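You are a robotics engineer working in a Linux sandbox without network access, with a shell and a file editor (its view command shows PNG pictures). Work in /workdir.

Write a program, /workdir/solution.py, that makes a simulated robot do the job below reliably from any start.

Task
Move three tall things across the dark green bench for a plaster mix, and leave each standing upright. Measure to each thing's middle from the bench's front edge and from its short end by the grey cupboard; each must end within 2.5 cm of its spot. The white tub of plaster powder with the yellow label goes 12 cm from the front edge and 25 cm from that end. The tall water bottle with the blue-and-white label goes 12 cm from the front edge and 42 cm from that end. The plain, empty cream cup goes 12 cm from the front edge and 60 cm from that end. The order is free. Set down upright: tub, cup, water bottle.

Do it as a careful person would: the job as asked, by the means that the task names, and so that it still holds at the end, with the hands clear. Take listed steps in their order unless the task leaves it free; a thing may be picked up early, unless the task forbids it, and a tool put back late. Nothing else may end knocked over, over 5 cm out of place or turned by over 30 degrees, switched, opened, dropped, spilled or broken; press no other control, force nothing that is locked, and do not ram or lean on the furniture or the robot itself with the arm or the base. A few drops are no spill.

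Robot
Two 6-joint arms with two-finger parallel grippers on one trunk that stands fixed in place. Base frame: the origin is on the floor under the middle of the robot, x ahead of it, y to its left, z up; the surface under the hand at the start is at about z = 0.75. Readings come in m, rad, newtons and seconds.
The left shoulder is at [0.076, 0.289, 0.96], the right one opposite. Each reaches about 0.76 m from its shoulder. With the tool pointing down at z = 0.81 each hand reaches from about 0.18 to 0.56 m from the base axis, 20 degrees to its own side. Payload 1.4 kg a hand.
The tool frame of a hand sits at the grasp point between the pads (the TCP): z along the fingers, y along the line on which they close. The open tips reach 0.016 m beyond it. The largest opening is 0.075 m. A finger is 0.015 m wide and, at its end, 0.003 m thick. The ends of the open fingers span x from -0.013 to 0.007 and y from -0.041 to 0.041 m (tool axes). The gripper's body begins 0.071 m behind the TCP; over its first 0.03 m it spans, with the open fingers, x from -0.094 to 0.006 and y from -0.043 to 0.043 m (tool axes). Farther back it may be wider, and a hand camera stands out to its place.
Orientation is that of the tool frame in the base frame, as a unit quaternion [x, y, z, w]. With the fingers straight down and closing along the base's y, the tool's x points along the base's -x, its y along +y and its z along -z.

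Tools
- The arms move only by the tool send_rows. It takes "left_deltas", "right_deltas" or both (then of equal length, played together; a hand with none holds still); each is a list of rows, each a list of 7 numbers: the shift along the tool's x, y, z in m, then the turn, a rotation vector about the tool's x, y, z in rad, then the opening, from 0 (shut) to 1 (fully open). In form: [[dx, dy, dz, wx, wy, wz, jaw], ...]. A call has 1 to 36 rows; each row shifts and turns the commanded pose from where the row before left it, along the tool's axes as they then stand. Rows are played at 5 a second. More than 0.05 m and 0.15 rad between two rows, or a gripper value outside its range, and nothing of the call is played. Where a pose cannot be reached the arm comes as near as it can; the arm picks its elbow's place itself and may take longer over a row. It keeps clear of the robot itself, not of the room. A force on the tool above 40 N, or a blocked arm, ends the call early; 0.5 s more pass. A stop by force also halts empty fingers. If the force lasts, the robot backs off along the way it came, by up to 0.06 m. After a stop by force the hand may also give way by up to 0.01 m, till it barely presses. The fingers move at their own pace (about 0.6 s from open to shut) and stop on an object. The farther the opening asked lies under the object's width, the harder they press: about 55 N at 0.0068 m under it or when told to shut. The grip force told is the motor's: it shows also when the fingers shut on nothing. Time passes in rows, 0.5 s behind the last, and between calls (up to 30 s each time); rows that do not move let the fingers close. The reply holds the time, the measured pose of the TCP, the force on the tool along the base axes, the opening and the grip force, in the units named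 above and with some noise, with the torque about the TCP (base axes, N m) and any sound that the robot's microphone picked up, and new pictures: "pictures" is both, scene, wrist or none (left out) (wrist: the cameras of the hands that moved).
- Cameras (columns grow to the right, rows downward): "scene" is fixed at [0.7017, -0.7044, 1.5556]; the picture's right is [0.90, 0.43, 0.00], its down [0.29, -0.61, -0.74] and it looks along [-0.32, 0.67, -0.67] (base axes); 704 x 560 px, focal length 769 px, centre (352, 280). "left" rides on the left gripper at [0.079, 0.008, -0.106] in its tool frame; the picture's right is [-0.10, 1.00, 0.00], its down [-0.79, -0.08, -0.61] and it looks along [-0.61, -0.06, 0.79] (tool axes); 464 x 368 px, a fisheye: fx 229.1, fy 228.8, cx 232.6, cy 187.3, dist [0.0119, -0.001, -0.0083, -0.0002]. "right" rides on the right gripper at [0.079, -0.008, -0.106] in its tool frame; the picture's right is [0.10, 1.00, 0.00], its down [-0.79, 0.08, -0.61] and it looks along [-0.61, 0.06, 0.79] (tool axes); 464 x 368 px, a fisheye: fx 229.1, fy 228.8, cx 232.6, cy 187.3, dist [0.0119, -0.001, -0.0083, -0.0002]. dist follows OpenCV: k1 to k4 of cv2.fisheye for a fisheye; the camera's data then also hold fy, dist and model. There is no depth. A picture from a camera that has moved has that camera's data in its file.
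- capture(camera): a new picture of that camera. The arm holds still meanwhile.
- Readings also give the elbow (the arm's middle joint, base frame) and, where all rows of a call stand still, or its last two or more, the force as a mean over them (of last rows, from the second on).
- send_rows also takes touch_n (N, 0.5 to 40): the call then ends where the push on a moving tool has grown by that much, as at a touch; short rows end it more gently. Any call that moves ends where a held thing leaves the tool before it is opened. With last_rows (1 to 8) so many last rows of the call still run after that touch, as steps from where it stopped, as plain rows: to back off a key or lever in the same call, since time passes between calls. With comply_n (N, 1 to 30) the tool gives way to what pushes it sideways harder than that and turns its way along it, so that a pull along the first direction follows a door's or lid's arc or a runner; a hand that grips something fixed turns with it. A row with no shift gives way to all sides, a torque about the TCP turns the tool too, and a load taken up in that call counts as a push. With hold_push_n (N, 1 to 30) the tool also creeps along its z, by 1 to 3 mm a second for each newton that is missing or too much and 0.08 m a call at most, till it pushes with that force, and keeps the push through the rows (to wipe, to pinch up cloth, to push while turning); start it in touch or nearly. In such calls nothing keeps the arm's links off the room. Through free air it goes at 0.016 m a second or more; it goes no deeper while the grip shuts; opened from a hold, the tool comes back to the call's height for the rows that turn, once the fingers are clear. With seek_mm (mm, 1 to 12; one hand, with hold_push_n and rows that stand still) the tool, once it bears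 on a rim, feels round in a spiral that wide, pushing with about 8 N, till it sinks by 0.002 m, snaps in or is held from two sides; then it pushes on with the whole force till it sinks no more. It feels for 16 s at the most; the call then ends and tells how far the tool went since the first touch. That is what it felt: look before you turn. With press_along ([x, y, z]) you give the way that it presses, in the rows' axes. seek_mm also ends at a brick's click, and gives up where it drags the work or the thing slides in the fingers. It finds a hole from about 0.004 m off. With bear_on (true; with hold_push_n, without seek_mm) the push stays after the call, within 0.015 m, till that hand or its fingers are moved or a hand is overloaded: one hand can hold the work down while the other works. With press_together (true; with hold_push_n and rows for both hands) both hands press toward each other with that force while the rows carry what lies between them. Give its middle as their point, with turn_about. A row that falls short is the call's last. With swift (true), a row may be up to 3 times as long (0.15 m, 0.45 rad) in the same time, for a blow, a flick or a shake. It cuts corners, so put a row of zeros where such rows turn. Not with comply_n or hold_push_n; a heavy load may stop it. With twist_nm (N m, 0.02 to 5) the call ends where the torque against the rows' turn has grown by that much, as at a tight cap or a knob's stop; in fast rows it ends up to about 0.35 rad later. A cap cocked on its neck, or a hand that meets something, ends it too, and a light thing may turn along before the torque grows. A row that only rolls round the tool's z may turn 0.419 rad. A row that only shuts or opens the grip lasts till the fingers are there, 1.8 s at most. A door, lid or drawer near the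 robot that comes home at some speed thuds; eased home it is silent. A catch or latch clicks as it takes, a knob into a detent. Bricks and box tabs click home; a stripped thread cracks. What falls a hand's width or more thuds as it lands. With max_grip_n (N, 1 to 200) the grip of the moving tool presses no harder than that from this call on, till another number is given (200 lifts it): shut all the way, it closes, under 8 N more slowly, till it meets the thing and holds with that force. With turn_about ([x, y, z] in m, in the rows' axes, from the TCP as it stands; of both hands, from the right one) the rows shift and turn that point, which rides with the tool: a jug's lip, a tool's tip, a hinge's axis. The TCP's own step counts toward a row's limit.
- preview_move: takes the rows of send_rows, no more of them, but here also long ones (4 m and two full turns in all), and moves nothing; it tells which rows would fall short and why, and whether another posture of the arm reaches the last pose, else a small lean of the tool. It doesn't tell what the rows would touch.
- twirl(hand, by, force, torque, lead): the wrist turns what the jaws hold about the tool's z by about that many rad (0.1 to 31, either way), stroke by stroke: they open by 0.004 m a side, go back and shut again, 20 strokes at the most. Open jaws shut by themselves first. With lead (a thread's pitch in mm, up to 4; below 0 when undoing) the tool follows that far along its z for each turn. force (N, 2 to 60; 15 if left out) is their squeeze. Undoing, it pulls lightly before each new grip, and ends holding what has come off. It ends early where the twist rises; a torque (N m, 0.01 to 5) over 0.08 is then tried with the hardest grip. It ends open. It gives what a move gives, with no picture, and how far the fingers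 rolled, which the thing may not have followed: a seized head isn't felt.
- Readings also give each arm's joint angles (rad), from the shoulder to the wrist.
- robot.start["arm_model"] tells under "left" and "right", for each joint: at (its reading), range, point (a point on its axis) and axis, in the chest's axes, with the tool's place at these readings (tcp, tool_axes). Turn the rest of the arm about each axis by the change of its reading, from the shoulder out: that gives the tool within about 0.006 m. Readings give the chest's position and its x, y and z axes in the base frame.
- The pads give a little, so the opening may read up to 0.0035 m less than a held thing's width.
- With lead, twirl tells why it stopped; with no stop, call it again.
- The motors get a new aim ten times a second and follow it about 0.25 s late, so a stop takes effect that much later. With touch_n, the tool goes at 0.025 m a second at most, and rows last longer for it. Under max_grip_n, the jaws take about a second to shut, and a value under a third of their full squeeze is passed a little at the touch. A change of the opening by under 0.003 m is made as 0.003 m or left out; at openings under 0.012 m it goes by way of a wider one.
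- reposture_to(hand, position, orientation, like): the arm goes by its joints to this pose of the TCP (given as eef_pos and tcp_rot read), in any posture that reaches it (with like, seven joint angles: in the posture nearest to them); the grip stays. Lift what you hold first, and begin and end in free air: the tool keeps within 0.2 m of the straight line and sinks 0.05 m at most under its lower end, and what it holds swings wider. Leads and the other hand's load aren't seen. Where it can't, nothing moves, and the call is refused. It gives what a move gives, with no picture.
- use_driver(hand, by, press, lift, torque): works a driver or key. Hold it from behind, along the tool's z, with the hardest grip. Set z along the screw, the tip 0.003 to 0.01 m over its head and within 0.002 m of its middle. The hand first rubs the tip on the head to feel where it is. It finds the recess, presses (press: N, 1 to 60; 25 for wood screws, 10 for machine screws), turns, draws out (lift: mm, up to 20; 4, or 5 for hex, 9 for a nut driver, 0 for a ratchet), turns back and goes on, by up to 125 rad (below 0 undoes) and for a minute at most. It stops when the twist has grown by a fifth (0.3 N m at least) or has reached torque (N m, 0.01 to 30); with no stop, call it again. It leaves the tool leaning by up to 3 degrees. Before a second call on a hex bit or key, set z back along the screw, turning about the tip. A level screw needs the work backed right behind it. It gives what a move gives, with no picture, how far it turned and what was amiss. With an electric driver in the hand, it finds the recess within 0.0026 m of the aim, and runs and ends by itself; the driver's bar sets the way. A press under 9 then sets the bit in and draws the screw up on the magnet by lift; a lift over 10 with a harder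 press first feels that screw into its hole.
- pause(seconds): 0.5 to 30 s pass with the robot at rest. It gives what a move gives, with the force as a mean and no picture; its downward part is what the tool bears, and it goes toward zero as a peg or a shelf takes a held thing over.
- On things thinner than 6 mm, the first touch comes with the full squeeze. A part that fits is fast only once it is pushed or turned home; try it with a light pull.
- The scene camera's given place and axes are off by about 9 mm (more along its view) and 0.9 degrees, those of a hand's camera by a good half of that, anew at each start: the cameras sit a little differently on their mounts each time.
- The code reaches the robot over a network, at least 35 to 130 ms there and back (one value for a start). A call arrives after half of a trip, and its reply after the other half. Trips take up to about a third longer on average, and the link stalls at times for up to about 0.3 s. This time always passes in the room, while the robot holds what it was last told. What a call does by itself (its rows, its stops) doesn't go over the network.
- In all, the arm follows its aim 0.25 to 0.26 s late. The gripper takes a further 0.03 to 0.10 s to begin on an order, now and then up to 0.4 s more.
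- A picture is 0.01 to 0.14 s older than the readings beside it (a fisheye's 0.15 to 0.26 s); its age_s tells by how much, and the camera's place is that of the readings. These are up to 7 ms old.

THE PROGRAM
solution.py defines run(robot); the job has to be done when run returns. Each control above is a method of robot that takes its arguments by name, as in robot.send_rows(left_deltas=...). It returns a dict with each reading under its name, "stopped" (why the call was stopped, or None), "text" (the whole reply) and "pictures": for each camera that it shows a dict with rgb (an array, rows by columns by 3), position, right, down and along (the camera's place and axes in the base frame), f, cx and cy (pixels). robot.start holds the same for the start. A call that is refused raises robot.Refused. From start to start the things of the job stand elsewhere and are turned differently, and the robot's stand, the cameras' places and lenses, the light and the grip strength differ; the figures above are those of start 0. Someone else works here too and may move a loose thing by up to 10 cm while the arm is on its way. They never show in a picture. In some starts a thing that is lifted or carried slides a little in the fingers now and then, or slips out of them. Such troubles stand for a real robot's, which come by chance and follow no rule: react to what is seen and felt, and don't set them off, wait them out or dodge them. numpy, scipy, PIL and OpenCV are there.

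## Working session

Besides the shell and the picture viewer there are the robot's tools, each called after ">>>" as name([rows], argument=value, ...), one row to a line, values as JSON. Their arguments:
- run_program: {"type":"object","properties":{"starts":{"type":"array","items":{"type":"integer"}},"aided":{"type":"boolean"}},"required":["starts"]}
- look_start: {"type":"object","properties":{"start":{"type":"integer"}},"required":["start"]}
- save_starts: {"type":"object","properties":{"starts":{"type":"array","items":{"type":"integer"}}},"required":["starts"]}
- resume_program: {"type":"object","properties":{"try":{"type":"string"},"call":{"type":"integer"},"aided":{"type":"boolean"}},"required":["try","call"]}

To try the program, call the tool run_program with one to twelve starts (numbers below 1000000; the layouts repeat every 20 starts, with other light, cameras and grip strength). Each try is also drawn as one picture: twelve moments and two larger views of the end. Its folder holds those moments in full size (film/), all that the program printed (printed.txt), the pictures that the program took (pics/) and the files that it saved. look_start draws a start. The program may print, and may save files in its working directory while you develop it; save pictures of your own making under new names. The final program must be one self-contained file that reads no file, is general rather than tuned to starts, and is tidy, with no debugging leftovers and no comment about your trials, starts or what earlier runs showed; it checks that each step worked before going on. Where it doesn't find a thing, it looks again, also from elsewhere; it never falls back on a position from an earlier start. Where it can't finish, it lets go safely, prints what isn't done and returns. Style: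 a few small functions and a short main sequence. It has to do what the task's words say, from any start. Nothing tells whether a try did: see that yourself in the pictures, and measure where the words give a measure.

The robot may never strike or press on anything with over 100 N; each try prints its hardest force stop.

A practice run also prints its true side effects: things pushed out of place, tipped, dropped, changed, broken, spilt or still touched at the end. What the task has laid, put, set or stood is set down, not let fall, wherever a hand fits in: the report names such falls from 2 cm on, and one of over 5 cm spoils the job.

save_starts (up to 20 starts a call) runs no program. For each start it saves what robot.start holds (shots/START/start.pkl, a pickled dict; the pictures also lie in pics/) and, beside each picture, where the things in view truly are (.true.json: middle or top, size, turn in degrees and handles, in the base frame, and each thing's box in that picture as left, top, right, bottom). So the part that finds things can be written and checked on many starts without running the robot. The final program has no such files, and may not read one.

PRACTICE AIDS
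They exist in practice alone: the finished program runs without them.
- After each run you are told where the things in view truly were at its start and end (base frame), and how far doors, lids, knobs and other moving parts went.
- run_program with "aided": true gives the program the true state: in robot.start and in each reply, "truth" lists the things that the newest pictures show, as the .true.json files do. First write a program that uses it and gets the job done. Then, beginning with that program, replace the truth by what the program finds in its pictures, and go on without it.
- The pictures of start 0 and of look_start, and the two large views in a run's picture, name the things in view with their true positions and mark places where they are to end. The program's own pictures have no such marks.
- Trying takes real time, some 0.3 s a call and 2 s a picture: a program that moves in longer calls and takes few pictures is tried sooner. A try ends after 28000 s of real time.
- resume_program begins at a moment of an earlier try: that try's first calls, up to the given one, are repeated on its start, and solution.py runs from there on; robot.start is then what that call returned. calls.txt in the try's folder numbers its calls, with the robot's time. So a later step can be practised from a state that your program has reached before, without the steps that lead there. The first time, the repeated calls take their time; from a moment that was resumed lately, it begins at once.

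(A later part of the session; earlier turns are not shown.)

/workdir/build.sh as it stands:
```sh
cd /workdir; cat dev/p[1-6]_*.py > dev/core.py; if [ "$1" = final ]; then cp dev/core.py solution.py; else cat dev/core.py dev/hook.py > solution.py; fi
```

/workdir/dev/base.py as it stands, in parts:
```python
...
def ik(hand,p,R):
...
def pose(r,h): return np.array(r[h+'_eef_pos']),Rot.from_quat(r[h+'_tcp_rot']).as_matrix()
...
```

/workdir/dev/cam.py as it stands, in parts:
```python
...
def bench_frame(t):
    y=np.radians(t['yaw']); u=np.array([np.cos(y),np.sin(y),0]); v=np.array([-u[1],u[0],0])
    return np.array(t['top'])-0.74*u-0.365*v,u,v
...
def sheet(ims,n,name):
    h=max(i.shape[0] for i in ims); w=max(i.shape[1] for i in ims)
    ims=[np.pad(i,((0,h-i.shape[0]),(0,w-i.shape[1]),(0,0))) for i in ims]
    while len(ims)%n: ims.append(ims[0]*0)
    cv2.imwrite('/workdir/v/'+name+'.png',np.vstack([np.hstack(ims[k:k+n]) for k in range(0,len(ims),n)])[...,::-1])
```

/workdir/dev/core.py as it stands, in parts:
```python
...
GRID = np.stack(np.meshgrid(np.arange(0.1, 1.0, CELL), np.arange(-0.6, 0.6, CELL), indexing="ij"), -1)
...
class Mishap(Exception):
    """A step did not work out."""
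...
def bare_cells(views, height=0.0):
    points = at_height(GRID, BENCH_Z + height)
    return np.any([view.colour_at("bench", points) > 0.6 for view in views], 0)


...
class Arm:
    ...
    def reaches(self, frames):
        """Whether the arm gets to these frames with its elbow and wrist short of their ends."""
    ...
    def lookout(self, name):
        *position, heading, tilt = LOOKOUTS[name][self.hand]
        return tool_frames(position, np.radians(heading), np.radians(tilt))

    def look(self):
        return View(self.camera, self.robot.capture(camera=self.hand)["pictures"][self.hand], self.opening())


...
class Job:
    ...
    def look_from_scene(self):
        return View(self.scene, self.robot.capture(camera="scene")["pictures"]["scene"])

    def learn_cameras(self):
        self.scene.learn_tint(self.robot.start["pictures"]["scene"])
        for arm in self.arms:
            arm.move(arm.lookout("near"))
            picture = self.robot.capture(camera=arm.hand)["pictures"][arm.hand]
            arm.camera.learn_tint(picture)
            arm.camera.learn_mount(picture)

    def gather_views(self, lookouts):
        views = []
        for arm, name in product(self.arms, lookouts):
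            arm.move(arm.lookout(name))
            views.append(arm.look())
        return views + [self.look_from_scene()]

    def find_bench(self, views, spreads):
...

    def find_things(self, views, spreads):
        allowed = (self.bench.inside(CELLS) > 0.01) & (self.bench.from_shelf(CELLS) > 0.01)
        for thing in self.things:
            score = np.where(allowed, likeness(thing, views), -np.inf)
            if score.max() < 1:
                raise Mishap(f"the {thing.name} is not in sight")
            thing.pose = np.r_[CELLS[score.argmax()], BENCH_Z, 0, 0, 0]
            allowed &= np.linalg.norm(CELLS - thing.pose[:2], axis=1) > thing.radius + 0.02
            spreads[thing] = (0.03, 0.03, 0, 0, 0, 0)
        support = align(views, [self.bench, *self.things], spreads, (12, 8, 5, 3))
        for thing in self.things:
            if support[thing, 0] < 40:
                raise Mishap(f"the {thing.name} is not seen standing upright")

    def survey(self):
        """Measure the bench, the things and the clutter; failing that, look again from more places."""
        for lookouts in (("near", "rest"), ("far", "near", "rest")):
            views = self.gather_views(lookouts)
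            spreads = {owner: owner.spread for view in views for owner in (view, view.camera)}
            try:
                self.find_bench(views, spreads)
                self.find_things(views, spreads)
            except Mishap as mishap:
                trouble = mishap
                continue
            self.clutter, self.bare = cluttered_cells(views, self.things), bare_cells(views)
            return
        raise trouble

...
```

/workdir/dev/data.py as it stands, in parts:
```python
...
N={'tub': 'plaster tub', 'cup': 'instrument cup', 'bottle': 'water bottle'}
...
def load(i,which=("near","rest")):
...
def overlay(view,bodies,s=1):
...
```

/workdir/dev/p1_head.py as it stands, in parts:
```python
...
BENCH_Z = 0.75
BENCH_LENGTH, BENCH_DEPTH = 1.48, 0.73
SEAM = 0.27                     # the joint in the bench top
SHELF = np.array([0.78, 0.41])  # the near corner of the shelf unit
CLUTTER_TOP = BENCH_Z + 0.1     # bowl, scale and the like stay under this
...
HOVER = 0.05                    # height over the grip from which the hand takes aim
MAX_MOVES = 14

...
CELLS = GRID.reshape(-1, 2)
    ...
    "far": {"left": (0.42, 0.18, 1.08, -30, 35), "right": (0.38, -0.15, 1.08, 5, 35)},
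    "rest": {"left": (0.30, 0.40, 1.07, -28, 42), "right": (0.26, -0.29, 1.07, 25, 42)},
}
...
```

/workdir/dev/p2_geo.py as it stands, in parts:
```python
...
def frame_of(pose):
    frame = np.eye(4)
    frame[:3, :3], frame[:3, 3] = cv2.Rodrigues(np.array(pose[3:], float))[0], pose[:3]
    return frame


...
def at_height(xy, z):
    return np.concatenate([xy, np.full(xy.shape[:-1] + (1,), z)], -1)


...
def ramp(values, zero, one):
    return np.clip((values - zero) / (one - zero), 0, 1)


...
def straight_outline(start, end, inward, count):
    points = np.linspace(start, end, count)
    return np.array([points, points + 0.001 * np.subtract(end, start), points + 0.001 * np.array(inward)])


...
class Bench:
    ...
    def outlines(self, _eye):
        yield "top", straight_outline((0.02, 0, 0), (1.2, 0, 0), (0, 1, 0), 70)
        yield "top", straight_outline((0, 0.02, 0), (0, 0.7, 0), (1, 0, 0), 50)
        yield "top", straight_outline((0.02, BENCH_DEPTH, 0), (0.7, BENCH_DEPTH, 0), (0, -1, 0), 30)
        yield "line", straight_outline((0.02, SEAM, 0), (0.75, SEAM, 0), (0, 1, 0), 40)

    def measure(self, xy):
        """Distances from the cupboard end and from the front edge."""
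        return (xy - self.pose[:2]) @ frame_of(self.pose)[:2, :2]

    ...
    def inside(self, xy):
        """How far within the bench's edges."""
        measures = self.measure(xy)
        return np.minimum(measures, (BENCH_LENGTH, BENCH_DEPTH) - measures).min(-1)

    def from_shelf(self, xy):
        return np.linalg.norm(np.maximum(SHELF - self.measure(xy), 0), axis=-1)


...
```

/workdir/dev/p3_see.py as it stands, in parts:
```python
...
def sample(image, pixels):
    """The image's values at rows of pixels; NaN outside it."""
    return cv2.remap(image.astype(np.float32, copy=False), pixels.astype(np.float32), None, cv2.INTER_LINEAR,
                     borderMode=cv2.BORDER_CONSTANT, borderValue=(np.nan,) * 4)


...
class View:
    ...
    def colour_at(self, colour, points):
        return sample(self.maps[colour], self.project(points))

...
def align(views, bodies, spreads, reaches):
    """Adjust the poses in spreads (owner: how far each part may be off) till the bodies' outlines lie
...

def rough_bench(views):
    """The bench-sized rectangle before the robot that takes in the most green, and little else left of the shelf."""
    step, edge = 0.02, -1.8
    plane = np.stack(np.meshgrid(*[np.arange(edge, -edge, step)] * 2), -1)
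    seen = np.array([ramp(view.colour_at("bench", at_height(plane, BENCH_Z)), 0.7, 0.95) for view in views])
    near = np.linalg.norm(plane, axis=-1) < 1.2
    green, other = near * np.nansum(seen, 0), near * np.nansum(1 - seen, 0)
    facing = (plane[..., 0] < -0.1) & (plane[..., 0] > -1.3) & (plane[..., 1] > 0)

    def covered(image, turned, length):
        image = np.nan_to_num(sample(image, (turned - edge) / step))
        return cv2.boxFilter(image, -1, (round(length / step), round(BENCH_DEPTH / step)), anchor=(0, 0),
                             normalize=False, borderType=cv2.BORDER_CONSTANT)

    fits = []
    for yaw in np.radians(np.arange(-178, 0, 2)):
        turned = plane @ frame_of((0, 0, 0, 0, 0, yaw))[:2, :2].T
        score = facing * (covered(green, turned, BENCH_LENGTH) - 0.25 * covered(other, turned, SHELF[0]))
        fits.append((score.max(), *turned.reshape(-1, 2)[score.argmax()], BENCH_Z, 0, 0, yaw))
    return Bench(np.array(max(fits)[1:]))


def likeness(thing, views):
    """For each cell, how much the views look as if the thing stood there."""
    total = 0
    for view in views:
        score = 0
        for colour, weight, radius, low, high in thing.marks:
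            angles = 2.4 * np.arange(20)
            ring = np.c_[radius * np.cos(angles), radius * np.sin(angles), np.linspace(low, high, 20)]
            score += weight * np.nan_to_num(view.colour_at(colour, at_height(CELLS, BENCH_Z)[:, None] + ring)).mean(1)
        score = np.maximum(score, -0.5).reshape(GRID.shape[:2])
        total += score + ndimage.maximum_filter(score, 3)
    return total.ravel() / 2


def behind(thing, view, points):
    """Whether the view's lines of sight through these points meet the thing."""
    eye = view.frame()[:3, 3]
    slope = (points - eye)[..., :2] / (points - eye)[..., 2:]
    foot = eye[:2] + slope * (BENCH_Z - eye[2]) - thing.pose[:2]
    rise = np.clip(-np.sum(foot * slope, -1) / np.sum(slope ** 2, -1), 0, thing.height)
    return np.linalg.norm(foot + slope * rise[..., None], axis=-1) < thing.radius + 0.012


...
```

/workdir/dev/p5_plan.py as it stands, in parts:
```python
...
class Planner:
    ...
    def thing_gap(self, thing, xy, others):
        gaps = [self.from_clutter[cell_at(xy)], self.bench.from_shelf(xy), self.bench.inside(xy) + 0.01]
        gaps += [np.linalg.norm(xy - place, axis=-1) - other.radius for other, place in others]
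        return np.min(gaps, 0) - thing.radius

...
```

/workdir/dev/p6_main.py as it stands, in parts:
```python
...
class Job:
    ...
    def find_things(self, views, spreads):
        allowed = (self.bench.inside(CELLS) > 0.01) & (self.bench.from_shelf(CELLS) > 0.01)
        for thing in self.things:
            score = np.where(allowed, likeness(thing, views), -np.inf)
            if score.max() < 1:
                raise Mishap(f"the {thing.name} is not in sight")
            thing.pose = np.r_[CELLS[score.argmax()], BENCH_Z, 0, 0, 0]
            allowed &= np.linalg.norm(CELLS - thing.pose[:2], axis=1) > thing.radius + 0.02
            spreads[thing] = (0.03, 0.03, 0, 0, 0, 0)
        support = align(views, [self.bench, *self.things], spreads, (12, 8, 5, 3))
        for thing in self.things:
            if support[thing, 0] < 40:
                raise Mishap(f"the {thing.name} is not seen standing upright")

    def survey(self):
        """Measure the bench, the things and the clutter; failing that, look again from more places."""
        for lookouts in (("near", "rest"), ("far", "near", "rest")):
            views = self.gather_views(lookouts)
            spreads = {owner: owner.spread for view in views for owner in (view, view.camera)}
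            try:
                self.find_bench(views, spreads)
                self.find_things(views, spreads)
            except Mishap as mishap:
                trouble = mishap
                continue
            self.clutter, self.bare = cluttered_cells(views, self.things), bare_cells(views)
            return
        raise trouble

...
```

View /workdir/v/a.png

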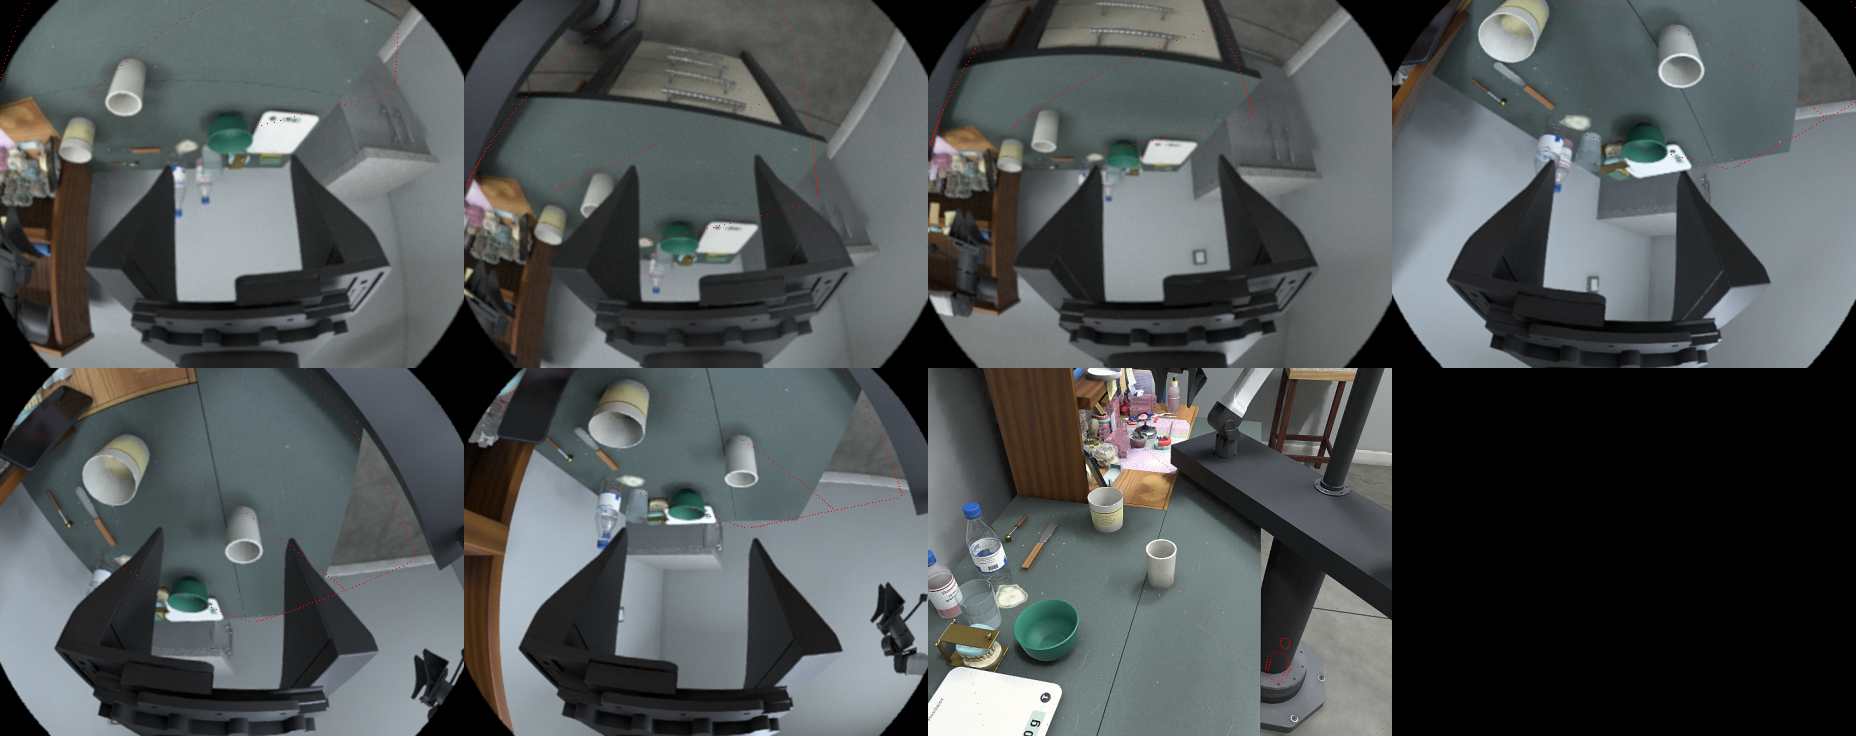

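```bash
cd /workdir; python3 - <<'E'
s=open('dev/p3_see.py').read()
a=s.index('def rough_bench'); b=s.index('def likeness')
s=s[:a]+'''def rough_bench(views):
    """The bench-sized rectangle before the robot that takes in the most green and has a green front strip."""
    step, edge = 0.02, -1.8
    plane = np.stack(np.meshgrid(*[np.arange(edge, -edge, step)] * 2), -1)
    seen = np.array([ramp(view.colour_at("bench", at_height(plane, BENCH_Z)), 0.7, 0.95) for view in views])
    near = np.linalg.norm(plane, axis=-1) < 1.2
    green, other = near * np.nansum(seen, 0), near * np.nansum(1 - seen, 0)
    facing = (plane[..., 0] < -0.1) & (plane[..., 0] > -1.3) & (plane[..., 1] > 0)

    def covered(image, turned, size):
        image = np.nan_to_num(sample(image, (turned - edge) / step))
        return cv2.boxFilter(image, -1, [round(side / step) for side in size], anchor=(0, 0),
                             normalize=False, borderType=cv2.BORDER_CONSTANT)

    fits = []
    for yaw in np.radians(np.arange(-178, 0, 2)):
        turned = plane @ frame_of((0, 0, 0, 0, 0, yaw))[:2, :2].T
        score = facing * (covered(green, turned, BENCH_SIZE) - covered(other, turned, BOARD))
        fits.append((score.max(), *turned.reshape(-1, 2)[score.argmax()], BENCH_Z, 0, 0, yaw))
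    return Bench(np.array(max(fits)[1:]))


'''+s[b:]
open('dev/p3_see.py','w').write(s)
s=open('dev/p1_head.py').read()
s=s.replace('''BENCH_LENGTH, BENCH_DEPTH = 1.48, 0.73
SEAM = 0.27                     # the joint in the bench top
''','''BENCH_SIZE = np.array([1.48, 0.73])
SEAM = 0.27                     # the joint in the bench top
BOARD = np.array([0.8, SEAM])   # the near corner of the flat board before the shelf unit
''')
open('dev/p1_head.py','w').write(s)
s=open('dev/p2_geo.py').read()
s=s.replace('''straight_outline((0.02, BENCH_DEPTH, 0), (0.7, BENCH_DEPTH, 0), (0, -1, 0), 30)''','''straight_outline((0.02, BENCH_SIZE[1], 0), (0.7, BENCH_SIZE[1], 0), (0, -1, 0), 30)''')
s=s.replace('''(BENCH_LENGTH, BENCH_DEPTH) - measures''','BENCH_SIZE - measures')
s=s.replace('''    def from_shelf(self, xy):
        return np.linalg.norm(np.maximum(SHELF - self.measure(xy), 0), axis=-1)''','''    def away_from(self, corner, xy):
        """How far from what fills the bench behind and beyond this corner."""
        return np.linalg.norm(np.maximum(corner - self.measure(xy), 0), axis=-1)''')
open('dev/p2_geo.py','w').write(s)
s=open('dev/p5_plan.py').read()
s=s.replace('''self.bench.from_shelf(xy), self.bench.inside(xy) + 0.01]''','''self.bench.away_from(SHELF, xy), self.bench.inside(xy) + 0.01]''').replace('self.bench.from_shelf(xy)','self.bench.away_from(SHELF, xy)')
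open('dev/p5_plan.py','w').write(s)
s=open('dev/p6_main.py').read()
s=s.replace("(self.bench.from_shelf(CELLS) > 0.01)","(self.bench.away_from(BOARD, CELLS) > 0.02)")
open('dev/p6_main.py','w').write(s)
E
sh build.sh; cat > t7.py <<'E'
import sys,time; sys.path.insert(0,'dev')
from data import *
for i in range(20):
    job,views,T=load(i,('far','near','rest')); o,u,v=bench_frame(T['workbench']); out=[]
    for vs in (views,[views[k] for k in (1,2,4,5,6)],views[:-1]):
        b=rough_bench(vs); out+=[(b.measure(o[:2]+.4*u[:2]+.1*v[:2])*1000-(400,100)).round(),(np.degrees(b.pose[5])-T['workbench']['yaw']).round(1)]
    print(i,*out)
E
python3 t7.py
```

```text
0 [-7. -7.] 4.0 [-7. -7.] 4.0 [-7. -7.] 4.0
1 [-20. -10.] 0.0 [-28. -10.] 2.0 [-20. -10.] 0.0
2 [ 10. -20.] 0.0 [ 10. -20.] 0.0 [ 10. -20.] 0.0
3 [  2. -28.] 2.0 [  2. -28.] 2.0 [  2. -28.] 2.0
4 [ -8. -10.] 2.0 [-0. 10.] 0.0 [ -8. -30.] 2.0
5 [-19.   8.] 2.0 [-10. -10.] 0.0 [-19.   8.] 2.0
6 [ -0. -10.] 0.0 [ -0. -10.] 0.0 [-20. -10.] 0.0
7 [18. -8.] -2.0 [18. -8.] -2.0 [18. -8.] -2.0
8 [80.  2.] -2.0 [70.  3.] -4.0 [80.  2.] -2.0
9 [ 7. -0.] -2.0 [-13.  -0.] -2.0 [ 7. -0.] -2.0
10 [ -0. -10.] 0.0 [-0. 10.] 0.0 [ -0. -10.] 0.0
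11 [-20. -20.] 0.0 [-27.  -0.] 2.0 [-20. -20.] 0.0
12 [113. -29.] 3.0 [129. -31.] -3.0 [113. -29.] 3.0
13 [-10.  10.] 0.0 [-2. 12.] -2.0 [-2. 12.] -2.0
14 [ -8. -43.] 7.0 [  2. -36.] 5.0 [ -8. -58.] 11.0
15 [ 28. -10.] -2.0 [ 28. -10.] -2.0 [-12. -10.] -2.0
16 [-2. -8.] -2.0 [-22.  -8.] -2.0 [-10.  10.] 0.0
17 [-20. -10.] 0.0 [-20. -10.] 0.0 [-20.  10.] 0.0
18 [ 10. -30.] 0.0 [ 10. -30.] 0.0 [ 10. -30.] 0.0
19 [-0. -0.] 0.0 [-0. -0.] 0.0 [-0. -0.] 0.0
```

```bash
cd /workdir; python3 - <<'E'
s=open('dev/p6_main.py').read()
a=s.index('    def find_things'); b=s.index('    def survey')
s=s[:a]+'''    def find_things(self, views, spreads):
        allowed = (self.bench.inside(CELLS) > 0.02) & (self.bench.away_from(BOARD, CELLS) > 0.02)
        for thing in self.things:
            thing.pose = likeliest_pose(thing, views, allowed)
            allowed &= np.linalg.norm(CELLS - thing.pose[:2], axis=1) > thing.radius + 0.02
            spreads[thing] = (0.03, 0.03, 0, 0, 0, 0)
        support = align(views, [self.bench, *self.things], spreads, (8, 5, 3))
        for thing in self.things:
            if support[thing, 0] < 12 * len(views):
                raise Mishap(f"the {thing.name} is not seen standing upright")

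'''+s[b:]
open('dev/p6_main.py','w').write(s)
s=open('dev/p3_see.py').read()
a=s.index('def behind')
s=s[:a]+'''def likeliest_pose(thing, views, allowed):
    """Of the few places whose colours suit the thing best, the one where its outline shows best too."""
    score, fits = np.where(allowed, likeness(thing, views), 0), []
    for _ in range(3):
        cell = score.argmax()
        guess = replace(thing, pose=np.r_[CELLS[cell], BENCH_Z, 0, 0, 0])
        support = align(views, [guess], {guess: (0.02, 0.02, 0, 0, 0, 0)}, (10, 6, 4))
        fits.append((score[cell] * support[guess, 0], guess.pose))
        score[np.linalg.norm(CELLS - CELLS[cell], axis=1) < 0.06] = 0
    return max(fits, key=lambda fit: fit[0])[1]


'''+s[a:]
open('dev/p3_see.py','w').write(s)
E
sh build.sh; cat > t9.py <<'E'
import sys,time; sys.path.insert(0,'dev')
from data import *
import core
L=[]
_a=core.align
def al(*a): r=_a(*a); L.append([int(v) for v in r.values()]); return r
core.align=al
which=sys.argv[1].split(',')
for i in (map(int,sys.argv[2:]) if sys.argv[2:] else range(20)):
    job,views,T=load(i,which); t=time.time(); L.clear()
    sp={o:o.spread for v in views for o in (v,v.camera)}
    try:
        job.find_bench(views,sp); job.find_things(views,sp)
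    except Mishap as m: print(i,m,L[-1]); continue
    o,u,v=bench_frame(T['workbench'])
    print(i,round(time.time()-t),((job.bench.pose[:2]-o[:2])*1000).round(),(np.degrees(job.bench.pose[5])-T['workbench']['yaw']).round(1),*[((job.bench.measure(t.pose[:2])-[(T[N[t.name]]['centre']-o)@u,(T[N[t.name]]['centre']-o)@v])*1000).round() for t in job.things],L[-1],[l[0] for l in L[1:-1]])
E
(OMP_NUM_THREADS=1 python3 t9.py far,near,rest 0 1 2 3 4 5 6 7 8 9 > /tmp/a.txt &  OMP_NUM_THREADS=1 python3 t9.py far,near,rest 10 11 12 13 14 15 16 17 18 19 > /tmp/b.txt; wait); cat /tmp/a.txt /tmp/b.txt
```

```text
0 10 [-4.  1.] 0.2 [2. 1.] [3. 3.] [0. 1.] [251, 185, 131, 65, 291, 333, 289] [234, 32, 51, 278, 70, 64, 218, 85, 32]
1 9 [1. 3.] 0.2 [3. 1.] [2. 2.] [2. 1.] [239, 208, 134, 59, 331, 290, 308] [270, 55, 32, 229, 69, 66, 244, 106, 105]
2 10 [-2.  3.] 0.3 [4. 2.] [5. 3.] [3. 2.] [287, 220, 88, 124, 308, 386, 312] [226, 35, 30, 277, 31, 282, 215, 59, 84]
3 10 [-9.  4.] 0.5 [3. 2.] [4. 3.] [2. 2.] [259, 205, 106, 147, 261, 339, 281] [244, 34, 41, 293, 69, 71, 218, 45, 62]
4 9 [-1.  2.] 0.3 [1. 0.] [1. 2.] [1. 0.] [282, 180, 137, 36, 324, 172, 315] [225, 47, 40, 102, 70, 69, 227, 132, 131]
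5 10 [ 5. -1.] -0.3 [2. 1.] [2. 2.] [2. 1.] [240, 209, 139, 109, 249, 235, 251] [203, 56, 33, 209, 70, 70, 207, 104, 105]
6 10 [-0.  5.] -0.0 [3. 2.] [3. 4.] [3. 2.] [278, 109, 125, 127, 301, 348, 299] [238, 43, 22, 306, 69, 69, 229, 63, 37]
7 11 [-2.  4.] -0.1 [3. 2.] [3. 3.] [2. 2.] [255, 201, 91, 159, 283, 213, 289] [241, 43, 49, 143, 66, 71, 225, 66, 54]
8 9 [3. 4.] -0.2 [5. 2.] [4. 3.] [5. 1.] [134, 193, 139, 91, 259, 331, 272] [210, 48, 79, 225, 44, 58, 182, 98, 29]
9 11 [-1.  1.] 0.3 [3. 1.] [3. 3.] [1. 1.] [310, 174, 129, 44, 305, 296, 337] [221, 33, 17, 213, 68, 72, 249, 77, 41]
10 9 [-3. -0.] 0.1 [1. 2.] [2. 1.] [1. 2.] [246, 218, 120, 161, 255, 309, 356] [197, 41, 58, 256, 68, 70, 243, 37, 48]
11 9 [-3.  3.] 0.3 [3. 2.] [2. 3.] [1. 2.] [279, 137, 103, 84, 235, 353, 340] [180, 43, 35, 295, 61, 69, 215, 77, 62]
12 10 [-3.  5.] 0.2 [3. 2.] [2. 4.] [0. 2.] [214, 192, 97, 174, 354, 196, 317] [302, 304, 302, 162, 59, 0, 280, 41, 78]
13 10 [1. 2.] -0.0 [4. 2.] [4. 3.] [4. 2.] [259, 166, 99, 156, 260, 318, 321] [248, 20, 71, 312, 67, 71, 258, 55, 58]
14 9 [-2.  2.] 0.3 [1. 2.] [0. 4.] [-1.  1.] [203, 165, 107, 119, 332, 86, 337] [298, 296, 47, 88, 26, 0, 267, 31, 43]
15 9 [6. 5.] -0.9 [4. 2.] [3. 4.] [2. 2.] [223, 98, 141, 97, 235, 248, 251] [172, 49, 37, 221, 25, 67, 160, 70, 56]
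16 10 [ 1. -3.] 0.2 [1. 1.] [2. 3.] [0. 2.] [267, 121, 131, 100, 326, 267, 308] [280, 61, 33, 217, 65, 70, 252, 88, 46]
17 11 [-1. -2.] 0.5 [1. 0.] [2. 2.] [0. 1.] [244, 175, 134, 46, 332, 325, 309] [236, 38, 166, 298, 55, 55, 244, 78, 77]
18 10 [-4.  4.] 0.4 [3. 1.] [2. 3.] [2. 1.] [274, 173, 132, 76, 261, 192, 291] [196, 52, 14, 148, 62, 70, 208, 112, 28]
19 10 [1. 1.] 0.0 [1. 0.] [1. 1.] [0. 0.] [294, 196, 126, 35, 258, 270, 332] [190, 37, 43, 193, 72, 70, 201, 82, 25]
```

```bash
cd /workdir; python3 - <<'E'
s=open('dev/p6_main.py').read()
s=s.replace('''for lookouts in (("near", "rest"), ("far", "near", "rest")):''','''for lookouts in (("near", "far", "rest"), ("near", "far", "high", "rest")):''').replace("12 * len(views)","8 * len(views)")
open('dev/p6_main.py','w').write(s)
s=open('dev/p1_head.py').read()
s=s.replace('''    "rest": {''','''    "high": {"left": (0.42, 0.10, 1.2, -10, 50), "right": (0.40, -0.08, 1.2, 15, 50)},
    "rest": {''').replace("MAX_MOVES = 14","MAX_MOVES = 5")
open('dev/p1_head.py','w').write(s)
E
sh build.sh; python3 - <<'E'
import sys; sys.path.insert(0,'/workdir/dev'); sys.path.insert(0,'/workdir')
from data import *
from base import ik
job,_,_=load(0)
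for a in job.arms:
    f=a.lookout('high'); print(a.reaches(f),ik(a.hand,f[:3,3],f[:3,:3]))
E
```

```text
True [0.6085 0.2425 0.     0.8042 1.2705 1.8987 0.2895]
True [0.6721 0.2021 0.     0.8589 1.2509 1.8813 0.2726]
```

>>> run_program(starts=[1,3], aided=true)

```text
start 1: the program ran to its end; ended at 255 s after 112 calls; force stops 0; side effects: none; picture: runs/005_start1/film.png
truly, at the start (base frame, m): plaster tub middle [0.462, -0.13, 0.795], turned -142.0 degrees; workbench top [0.595, -0.34, 0.75], turned -90.0 degrees; instrument cup middle [0.368, 0.021, 0.798], turned -134.0 degrees; water bottle middle [0.609, -0.041, 0.856], turned -19.0 degrees; green mixing bowl middle [0.537, 0.11, 0.788], turned -90.0 degrees; kitchen scale tare button middle [0.501, 0.225, 0.769], slid to -0.0 (shut 0.0, open 0.002); lid middle [0.609, -0.041, 0.96], turned -19.0 degrees; top bench drawer unit drawer middle [0.499, 0.1, 0.636], slid to 0.0 (shut 0.0, open 0.495); articulator upper arm middle [0.658, 0.16, 0.804], turned to -0.0 degrees (shut 0.0, open 115.0); kitchen scale middle [0.587, 0.28, 0.759], turned -90.0 degrees; brass hinge articulator middle [0.672, 0.16, 0.785], turned -90.0 degrees; water beaker middle [0.697, 0.08, 0.798], turned -90.0 degrees
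truly, at the end (base frame, m): plaster tub middle [0.462, -0.13, 0.795], turned -142.0 degrees; workbench top [0.595, -0.34, 0.75], turned -90.0 degrees; instrument cup middle [0.368, 0.021, 0.798], turned -134.0 degrees; water bottle middle [0.609, -0.041, 0.856], turned -19.0 degrees; kitchen scale tare button middle [0.501, 0.225, 0.769], slid to -0.0 (shut 0.0, open 0.002); kitchen scale middle [0.587, 0.28, 0.759], turned -90.0 degrees; lid middle [0.609, -0.041, 0.96], turned -19.0 degrees
truly, parts that move: kitchen scale tare button slides from 0 (shut) to 2 (open) mm: -0 at the start, -0 to -0 on the way, -0 at the end; top bench drawer unit drawer slides from 0 (shut) to 495 (open) mm: 0 at the start, 0 to 0 on the way, 0 at the end; articulator upper arm turns from 0 (shut) to 115 (open) degrees: -0 at the start, -0 to -0 on the way, -0 at the end
ight tilt 20.0 swing 0.0 side 1 cost 0.32 [0.3716 0.0217] [ 0.3534 -0.1985] 12
Starting over: something on the bench has been moved.
   [22] !! None ['right hand out of reach, approached as far as the arm can: row 4 (row 4: joint 4 at its end (1 is at the shoulder); short by 0.014 m and 0.0 rad)']
[36] survey 9.3s bench [0.2312 0.4021] -89.8 [('tub', [533.4, 233.1], [4.4, -0.4]), ('bottle', [444.0, 381.7], [5.6, 0.6]), ('cup', [381.4, 139.1], [3.8, 0.3])]
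[36] plan 22.1s cup right tilt 20.0 swing 0.0 side 1 cost 0.32 [0.3718 0.0213] [ 0.3536 -0.1974] 12
Starting over: something on the bench has been moved.
   [41] !! None ['right hand out of reach, approached as far as the arm can: row 4 (row 4: joint 4 at its end (1 is at the shoulder); short by 0.015 m and 0.0 rad)']
[55] survey 7.4s bench [0.2322 0.4023] -89.8 [('tub', [533.3, 233.1], [5.0, -0.2]), ('bottle', [444.1, 381.5], [6.2, 0.6]), ('cup', [381.5, 139.1], [4.5, 0.3])]
[55] plan 19.5s cup right tilt 20.0 swing 0.0 side 1 cost 0.32 [0.3725 0.0213] [ 0.3542 -0.1972] 12
Starting over: something on the bench has been moved.
   [60] !! None ['right hand out of reach, approached as far as the arm can: row 4 (row 4: joint 4 at its end (1 is at the shoulder); short by 0.012 m and 0.0 rad)']
[74] survey 7.4s bench [0.2319 0.4026] -89.8 [('tub', [533.0, 233.2], [4.6, 0.3]), ('bottle', [443.8, 381.6], [5.8, 0.9]), ('cup', [381.4, 139.1], [4.1, 0.7])]
[74] plan 19.5s cup right tilt 20.0 swing 0.0 side 1 cost 0.32 [0.3721 0.0217] [ 0.3537 -0.197 ] 12
Starting over: something on the bench has been moved.
   [79] !! None ['right hand out of reach, approached as far as the arm can: row 4 (row 4: joint 4 at its end (1 is at the shoulder); short by 0.014 m and 0.0 rad)']
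[93] survey 7.5s bench [0.2315 0.4024] -89.8 [('tub', [533.2, 233.1], [4.4, 0.0]), ('bottle', [443.9, 381.4], [5.4, 0.8]), ('cup', [381.3, 139.0], [3.9, 0.6])]
[93] plan 21.2s cup right tilt 20.0 swing 0.0 side 1 cost 0.32 [0.3719 0.0216] [ 0.3536 -0.1972] 12
Starting over: something on the bench has been moved.
   [98] !! None ['right hand out of reach, approached as far as the arm can: row 3 (row 3: joint 4 at its end (1 is at the shoulder); short by 0.006 m and 0.0 rad)']
[112] survey 8.0s bench [0.2326 0.4016] -89.8 [('tub', [532.8, 233.0], [5.5, -0.4]), ('bottle', [443.5, 381.4], [6.5, 0.5]), ('cup', [381.1, 139.0], [4.9, 0.0])]
The tub stands 30.5 cm from its spot.
The bottle stands 26.2 cm from its spot.
The cup stands 22.0 cm from its spot.

start 3: the program ran to its end; ended at 225 s after 112 calls; force stops 0; side effects: none; picture: runs/005_start3/film.png
truly, at the start (base frame, m): plaster tub middle [0.564, -0.181, 0.795], turned -116.0 degrees; workbench top [0.595, -0.29, 0.75], turned -90.0 degrees; instrument cup middle [0.471, -0.004, 0.798], turned 137.0 degrees; water bottle middle [0.663, -0.024, 0.856], turned 9.0 degrees; green mixing bowl middle [0.632, 0.16, 0.788], turned -90.0 degrees; kitchen scale tare button middle [0.596, 0.275, 0.769], slid to -0.0 (shut 0.0, open 0.002); lid middle [0.663, -0.024, 0.96], turned 9.0 degrees; top bench drawer unit drawer middle [0.499, 0.15, 0.636], slid to 0.0 (shut 0.0, open 0.495); yellow note middle [0.692, -0.532, 1.027], turned -90.0 degrees
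truly, at the end (base frame, m): plaster tub middle [0.564, -0.181, 0.795], turned -116.0 degrees; workbench top [0.595, -0.29, 0.75], turned -90.0 degrees; instrument cup middle [0.471, -0.004, 0.798], turned 137.0 degrees; water bottle middle [0.663, -0.024, 0.856], turned 9.0 degrees; kitchen scale tare button middle [0.596, 0.275, 0.769], slid to -0.0 (shut 0.0, open 0.002)
truly, parts that move: kitchen scale tare button slides from 0 (shut) to 2 (open) mm: -0 at the start, -0 to -0 on the way, -0 at the end; top bench drawer unit drawer slides from 0 (shut) to 495 (open) mm: 0 at the start, 0 to 0 on the way, 0 at the end; articulator upper arm turns from 0 (shut) to 115 (open) degrees: -0 at the start, -0 to -0 on the way, -0 at the end
0 swing 0.0 side 1 cost 0.28 [ 0.468  -0.0013] [ 0.3461 -0.1462] 8
Starting over: something on the bench has been moved.
   [22] !! None ['right hand out of reach, approached as far as the arm can: row 3 (row 3: joint 4 at its end (1 is at the shoulder); short by 0.012 m and 0.0 rad)']
[36] survey 8.1s bench [0.223  0.4518] -89.6 [('tub', [633.7, 335.6], [-1.4, 1.3]), ('bottle', [476.8, 435.6], [-1.3, 1.8]), ('cup', [455.9, 242.9], [-2.2, 1.5])]
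[36] plan 16.3s cup right tilt 20.0 swing 0.0 side 1 cost 0.28 [ 0.4688 -0.0025] [ 0.3469 -0.1474] 8
Starting over: something on the bench has been moved.
   [41] !! None ['right hand out of reach, approached as far as the arm can: row 2 (row 2: joint 4 at its end (1 is at the shoulder); short by 0.005 m and 0.0 rad)']
[55] survey 8.4s bench [0.2229 0.4522] -89.7 [('tub', [633.4, 335.8], [-2.3, 1.4]), ('bottle', [476.5, 436.0], [-1.8, 1.8]), ('cup', [455.6, 242.9], [-3.0, 1.8])]
[55] plan 15.1s cup right tilt 20.0 swing 0.0 side 1 cost 0.28 [ 0.468  -0.0022] [ 0.3458 -0.1472] 8
Starting over: something on the bench has been moved.
   [60] !! None ['right hand out of reach, approached as far as the arm can: row 3 (row 3: joint 4 at its end (1 is at the shoulder); short by 0.014 m and 0.0 rad)']
[74] survey 8.4s bench [0.2234 0.4531] -89.8 [('tub', [633.1, 335.8], [-2.7, 2.1]), ('bottle', [476.2, 436.0], [-2.0, 2.3]), ('cup', [455.4, 242.9], [-3.2, 2.5])]
[74] plan 14.6s cup right tilt 20.0 swing 0.0 side 1 cost 0.28 [ 0.4678 -0.0015] [ 0.3454 -0.1465] 8
Starting over: something on the bench has been moved.
   [79] !! None ['right hand out of reach, approached as far as the arm can: row 3 (row 3: joint 4 at its end (1 is at the shoulder); short by 0.014 m and 0.0 rad)']
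[93] survey 7.9s bench [0.2225 0.4522] -89.7 [('tub', [633.5, 335.6], [-2.2, 1.7]), ('bottle', [476.6, 435.7], [-2.0, 2.2]), ('cup', [455.7, 242.9], [-3.0, 2.0])]
[93] plan 15.0s cup right tilt 20.0 swing 0.0 side 1 cost 0.28 [ 0.468 -0.002] [ 0.346 -0.147] 8
Starting over: something on the bench has been moved.
   [98] !! None ['right hand out of reach, approached as far as the arm can: row 2 (row 2: joint 4 at its end (1 is at the shoulder); short by 0.007 m and 0.0 rad)']
[112] survey 7.9s bench [0.2232 0.4524] -89.7 [('tub', [633.3, 335.7], [-2.0, 1.8]), ('bottle', [476.4, 435.9], [-1.6, 2.2]), ('cup', [455.5, 242.9], [-2.7, 2.0])]
The tub stands 44.0 cm from its spot.
The bottle stands 32.1 cm from its spot.
The cup stands 19.0 cm from its spot.
```

```bash
cd /workdir; cat > dev/replay.py <<'E'
import sys,pickle; sys.path.insert(0,'/workdir/dev')
import core
from core import *
from cam import sheet,truth_of,bench_frame
from data import overlay,N
class Stop(BaseException): pass
class Replay:
    Refused=KeyError
    def __init__(s,run,upto=10**9):
        s.log=pickle.load(open(f'/workdir/runs/{run}/log.pkl','rb')); s.start=s.log[0][2]; s.k=0; s.upto=upto
    def __getattr__(s,name):
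        def call(**kw):
            if s.k>=s.upto: raise Stop
            s.k+=1; n,k,r=s.log[s.k]
            assert n==name,(s.k,n,name)
            return r
        return call
E
cat > t12.py <<'E'
import sys; sys.path.insert(0,'dev')
from replay import *
r=Replay('005_start1'); job=Job(r); job.learn_cameras(); job.survey()
r.k+=1
views=[job.look_from_scene(),job.arms[0].look()]
stood=job.clutter.copy()
for thing in job.things: stood |= np.linalg.norm(GRID - thing.pose[:2], axis=-1) < thing.radius
st=ndimage.binary_erosion(stood & ~job.bare & (job.bench.inside(GRID) > 0.02))
ims=[]
for v in views:
    b=bare_cells([v]); im=np.dstack([st*255,b*200,stood*255]).astype(np.uint8)[::-1,::-1]
    ims.append(cv2.resize(im,None,fx=4,fy=4,interpolation=cv2.INTER_NEAREST)); ims.append(overlay(v,[job.bench,*job.things]))
sheet(ims,2,'a')
E
python3 t12.py
```

```text
(no output)
```

View /workdir/v/a.png

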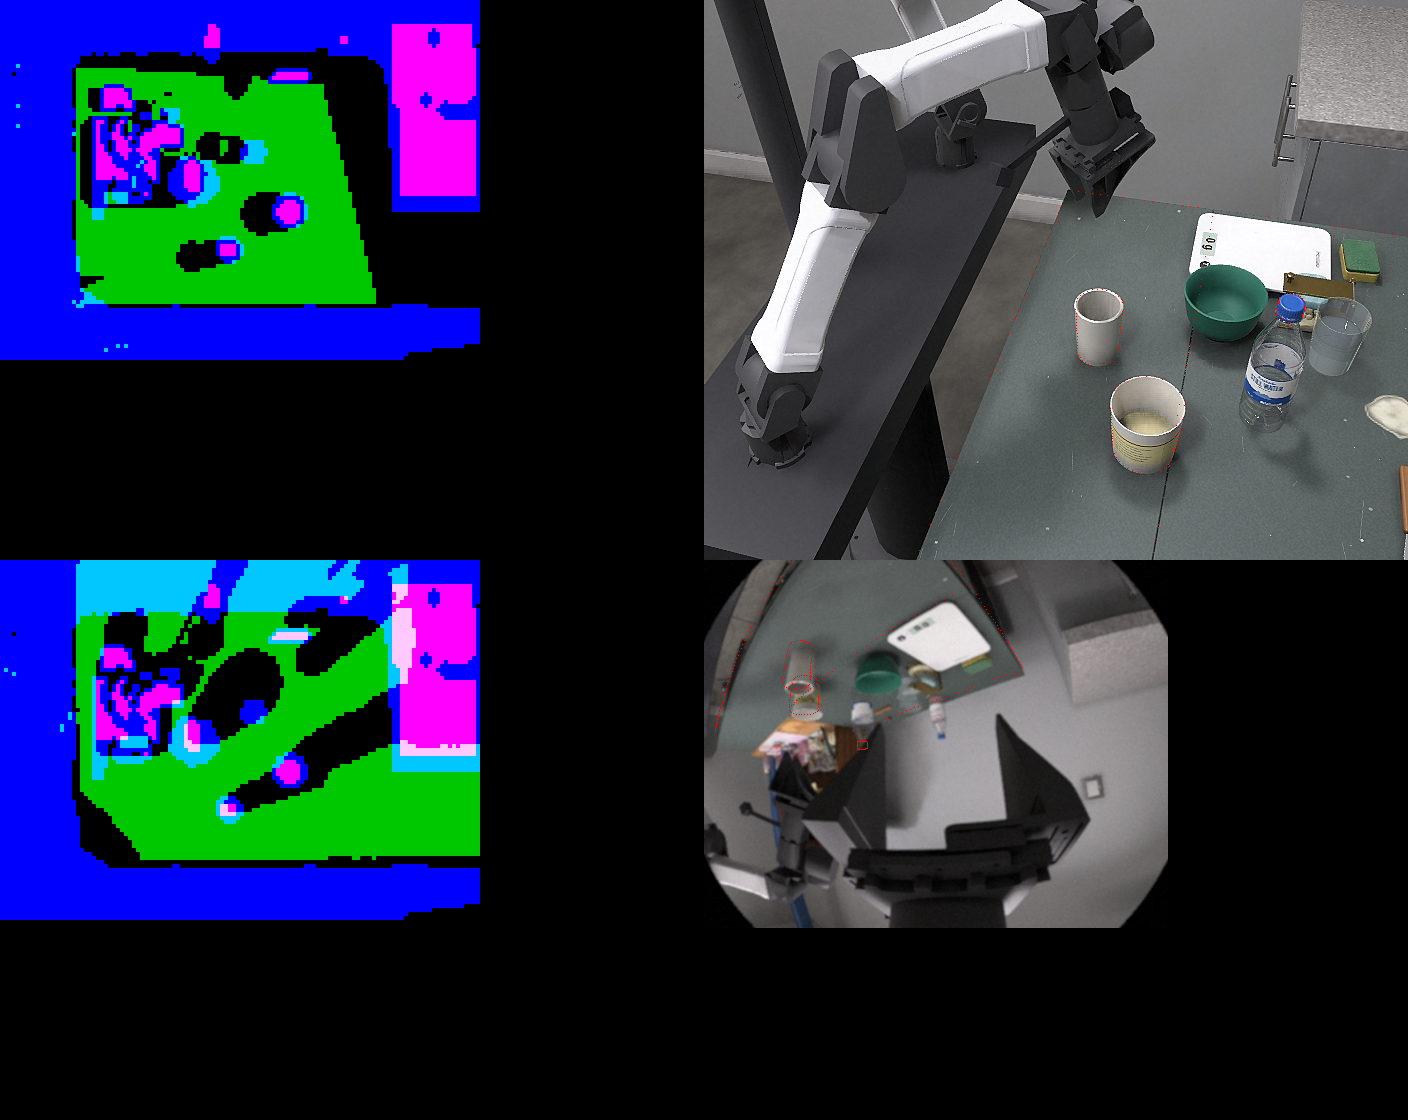

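```bash
cd /workdir; cat > t13.py <<'E'
import sys; sys.path.insert(0,'dev')
from replay import *
r=Replay('005_start1'); job=Job(r); job.learn_cameras()
views=job.gather_views(("near","far","rest")); sp={o:o.spread for v in views for o in (v,v.camera)}
job.find_bench(views,sp); job.find_things(views,sp)
for v in views: print(v.camera.name,(v.camera.pose[:3]*1000).round(1),np.degrees(v.camera.pose[3:]).round(1),(v.pose[:3]*1000).round(1),np.degrees(v.pose[3:]).round(1),v.picture['position'],v.picture['along'],v.picture['age_s'])
r.k+=2; v=job.arms[0].look(); print(v.picture['position'],v.picture['along'])
a,b=views[2].picture['rgb'],v.picture['rgb']
sheet([a,b,np.clip(128+2*(a.astype(int)-b),0,255).astype(np.uint8)],3,'a')
E
python3 t13.py
```

```text
left [ 0.5  2.8 -5.5] [-2.7 -1.3  3.2] [-1.4 -0.1  0.4] [-0.5 -0.7 -0.2] [0.2102 0.3509 1.1221] [ 0.6836 -0.389  -0.6174] 0.197
left [ 0.5  2.8 -5.5] [-2.7 -1.3  3.2] [-1.6 -0.5 -1.4] [ 0.4 -1.  -0.5] [0.3084 0.2516 1.1225] [ 0.7876 -0.5303 -0.3138] 0.218
left [ 0.5  2.8 -5.5] [-2.7 -1.3  3.2] [3.1 1.1 0.1] [0.  1.6 0.9] [0.1897 0.4665 1.0896] [ 0.8413 -0.5102 -0.1791] 0.218
right [-0.6 -0.4  1.2] [-1.5 -0.3  2.6] [ 0.2  0.1 -1. ] [-0.2 -0.2  0.3] [ 0.2073 -0.2777  1.1235] [ 0.646   0.4449 -0.6202] 0.199
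right [-0.6 -0.4  1.2] [-1.5 -0.3  2.6] [ 1.6 -1.1  0.6] [-0.   1.2 -0.3] [ 0.2541 -0.1679  1.1216] [ 0.9424  0.1452 -0.3015] 0.198
right [-0.6 -0.4  1.2] [-1.5 -0.3  2.6] [-1.9  0.9  0.6] [ 0.1 -1.   0.2] [ 0.1497 -0.3484  1.096 ] [ 0.874   0.4556 -0.1692] 0.196
scene [ -2.7  -3.6 -16. ] [ 0.4 -1.2  0.5] [0. 0. 0.] [0. 0. 0.] [ 0.5231 -0.7191  1.59  ] [-0.1778  0.7062 -0.6853] 0.123
[0.1902 0.4669 1.0911] [ 0.8417 -0.5099 -0.1771]
```

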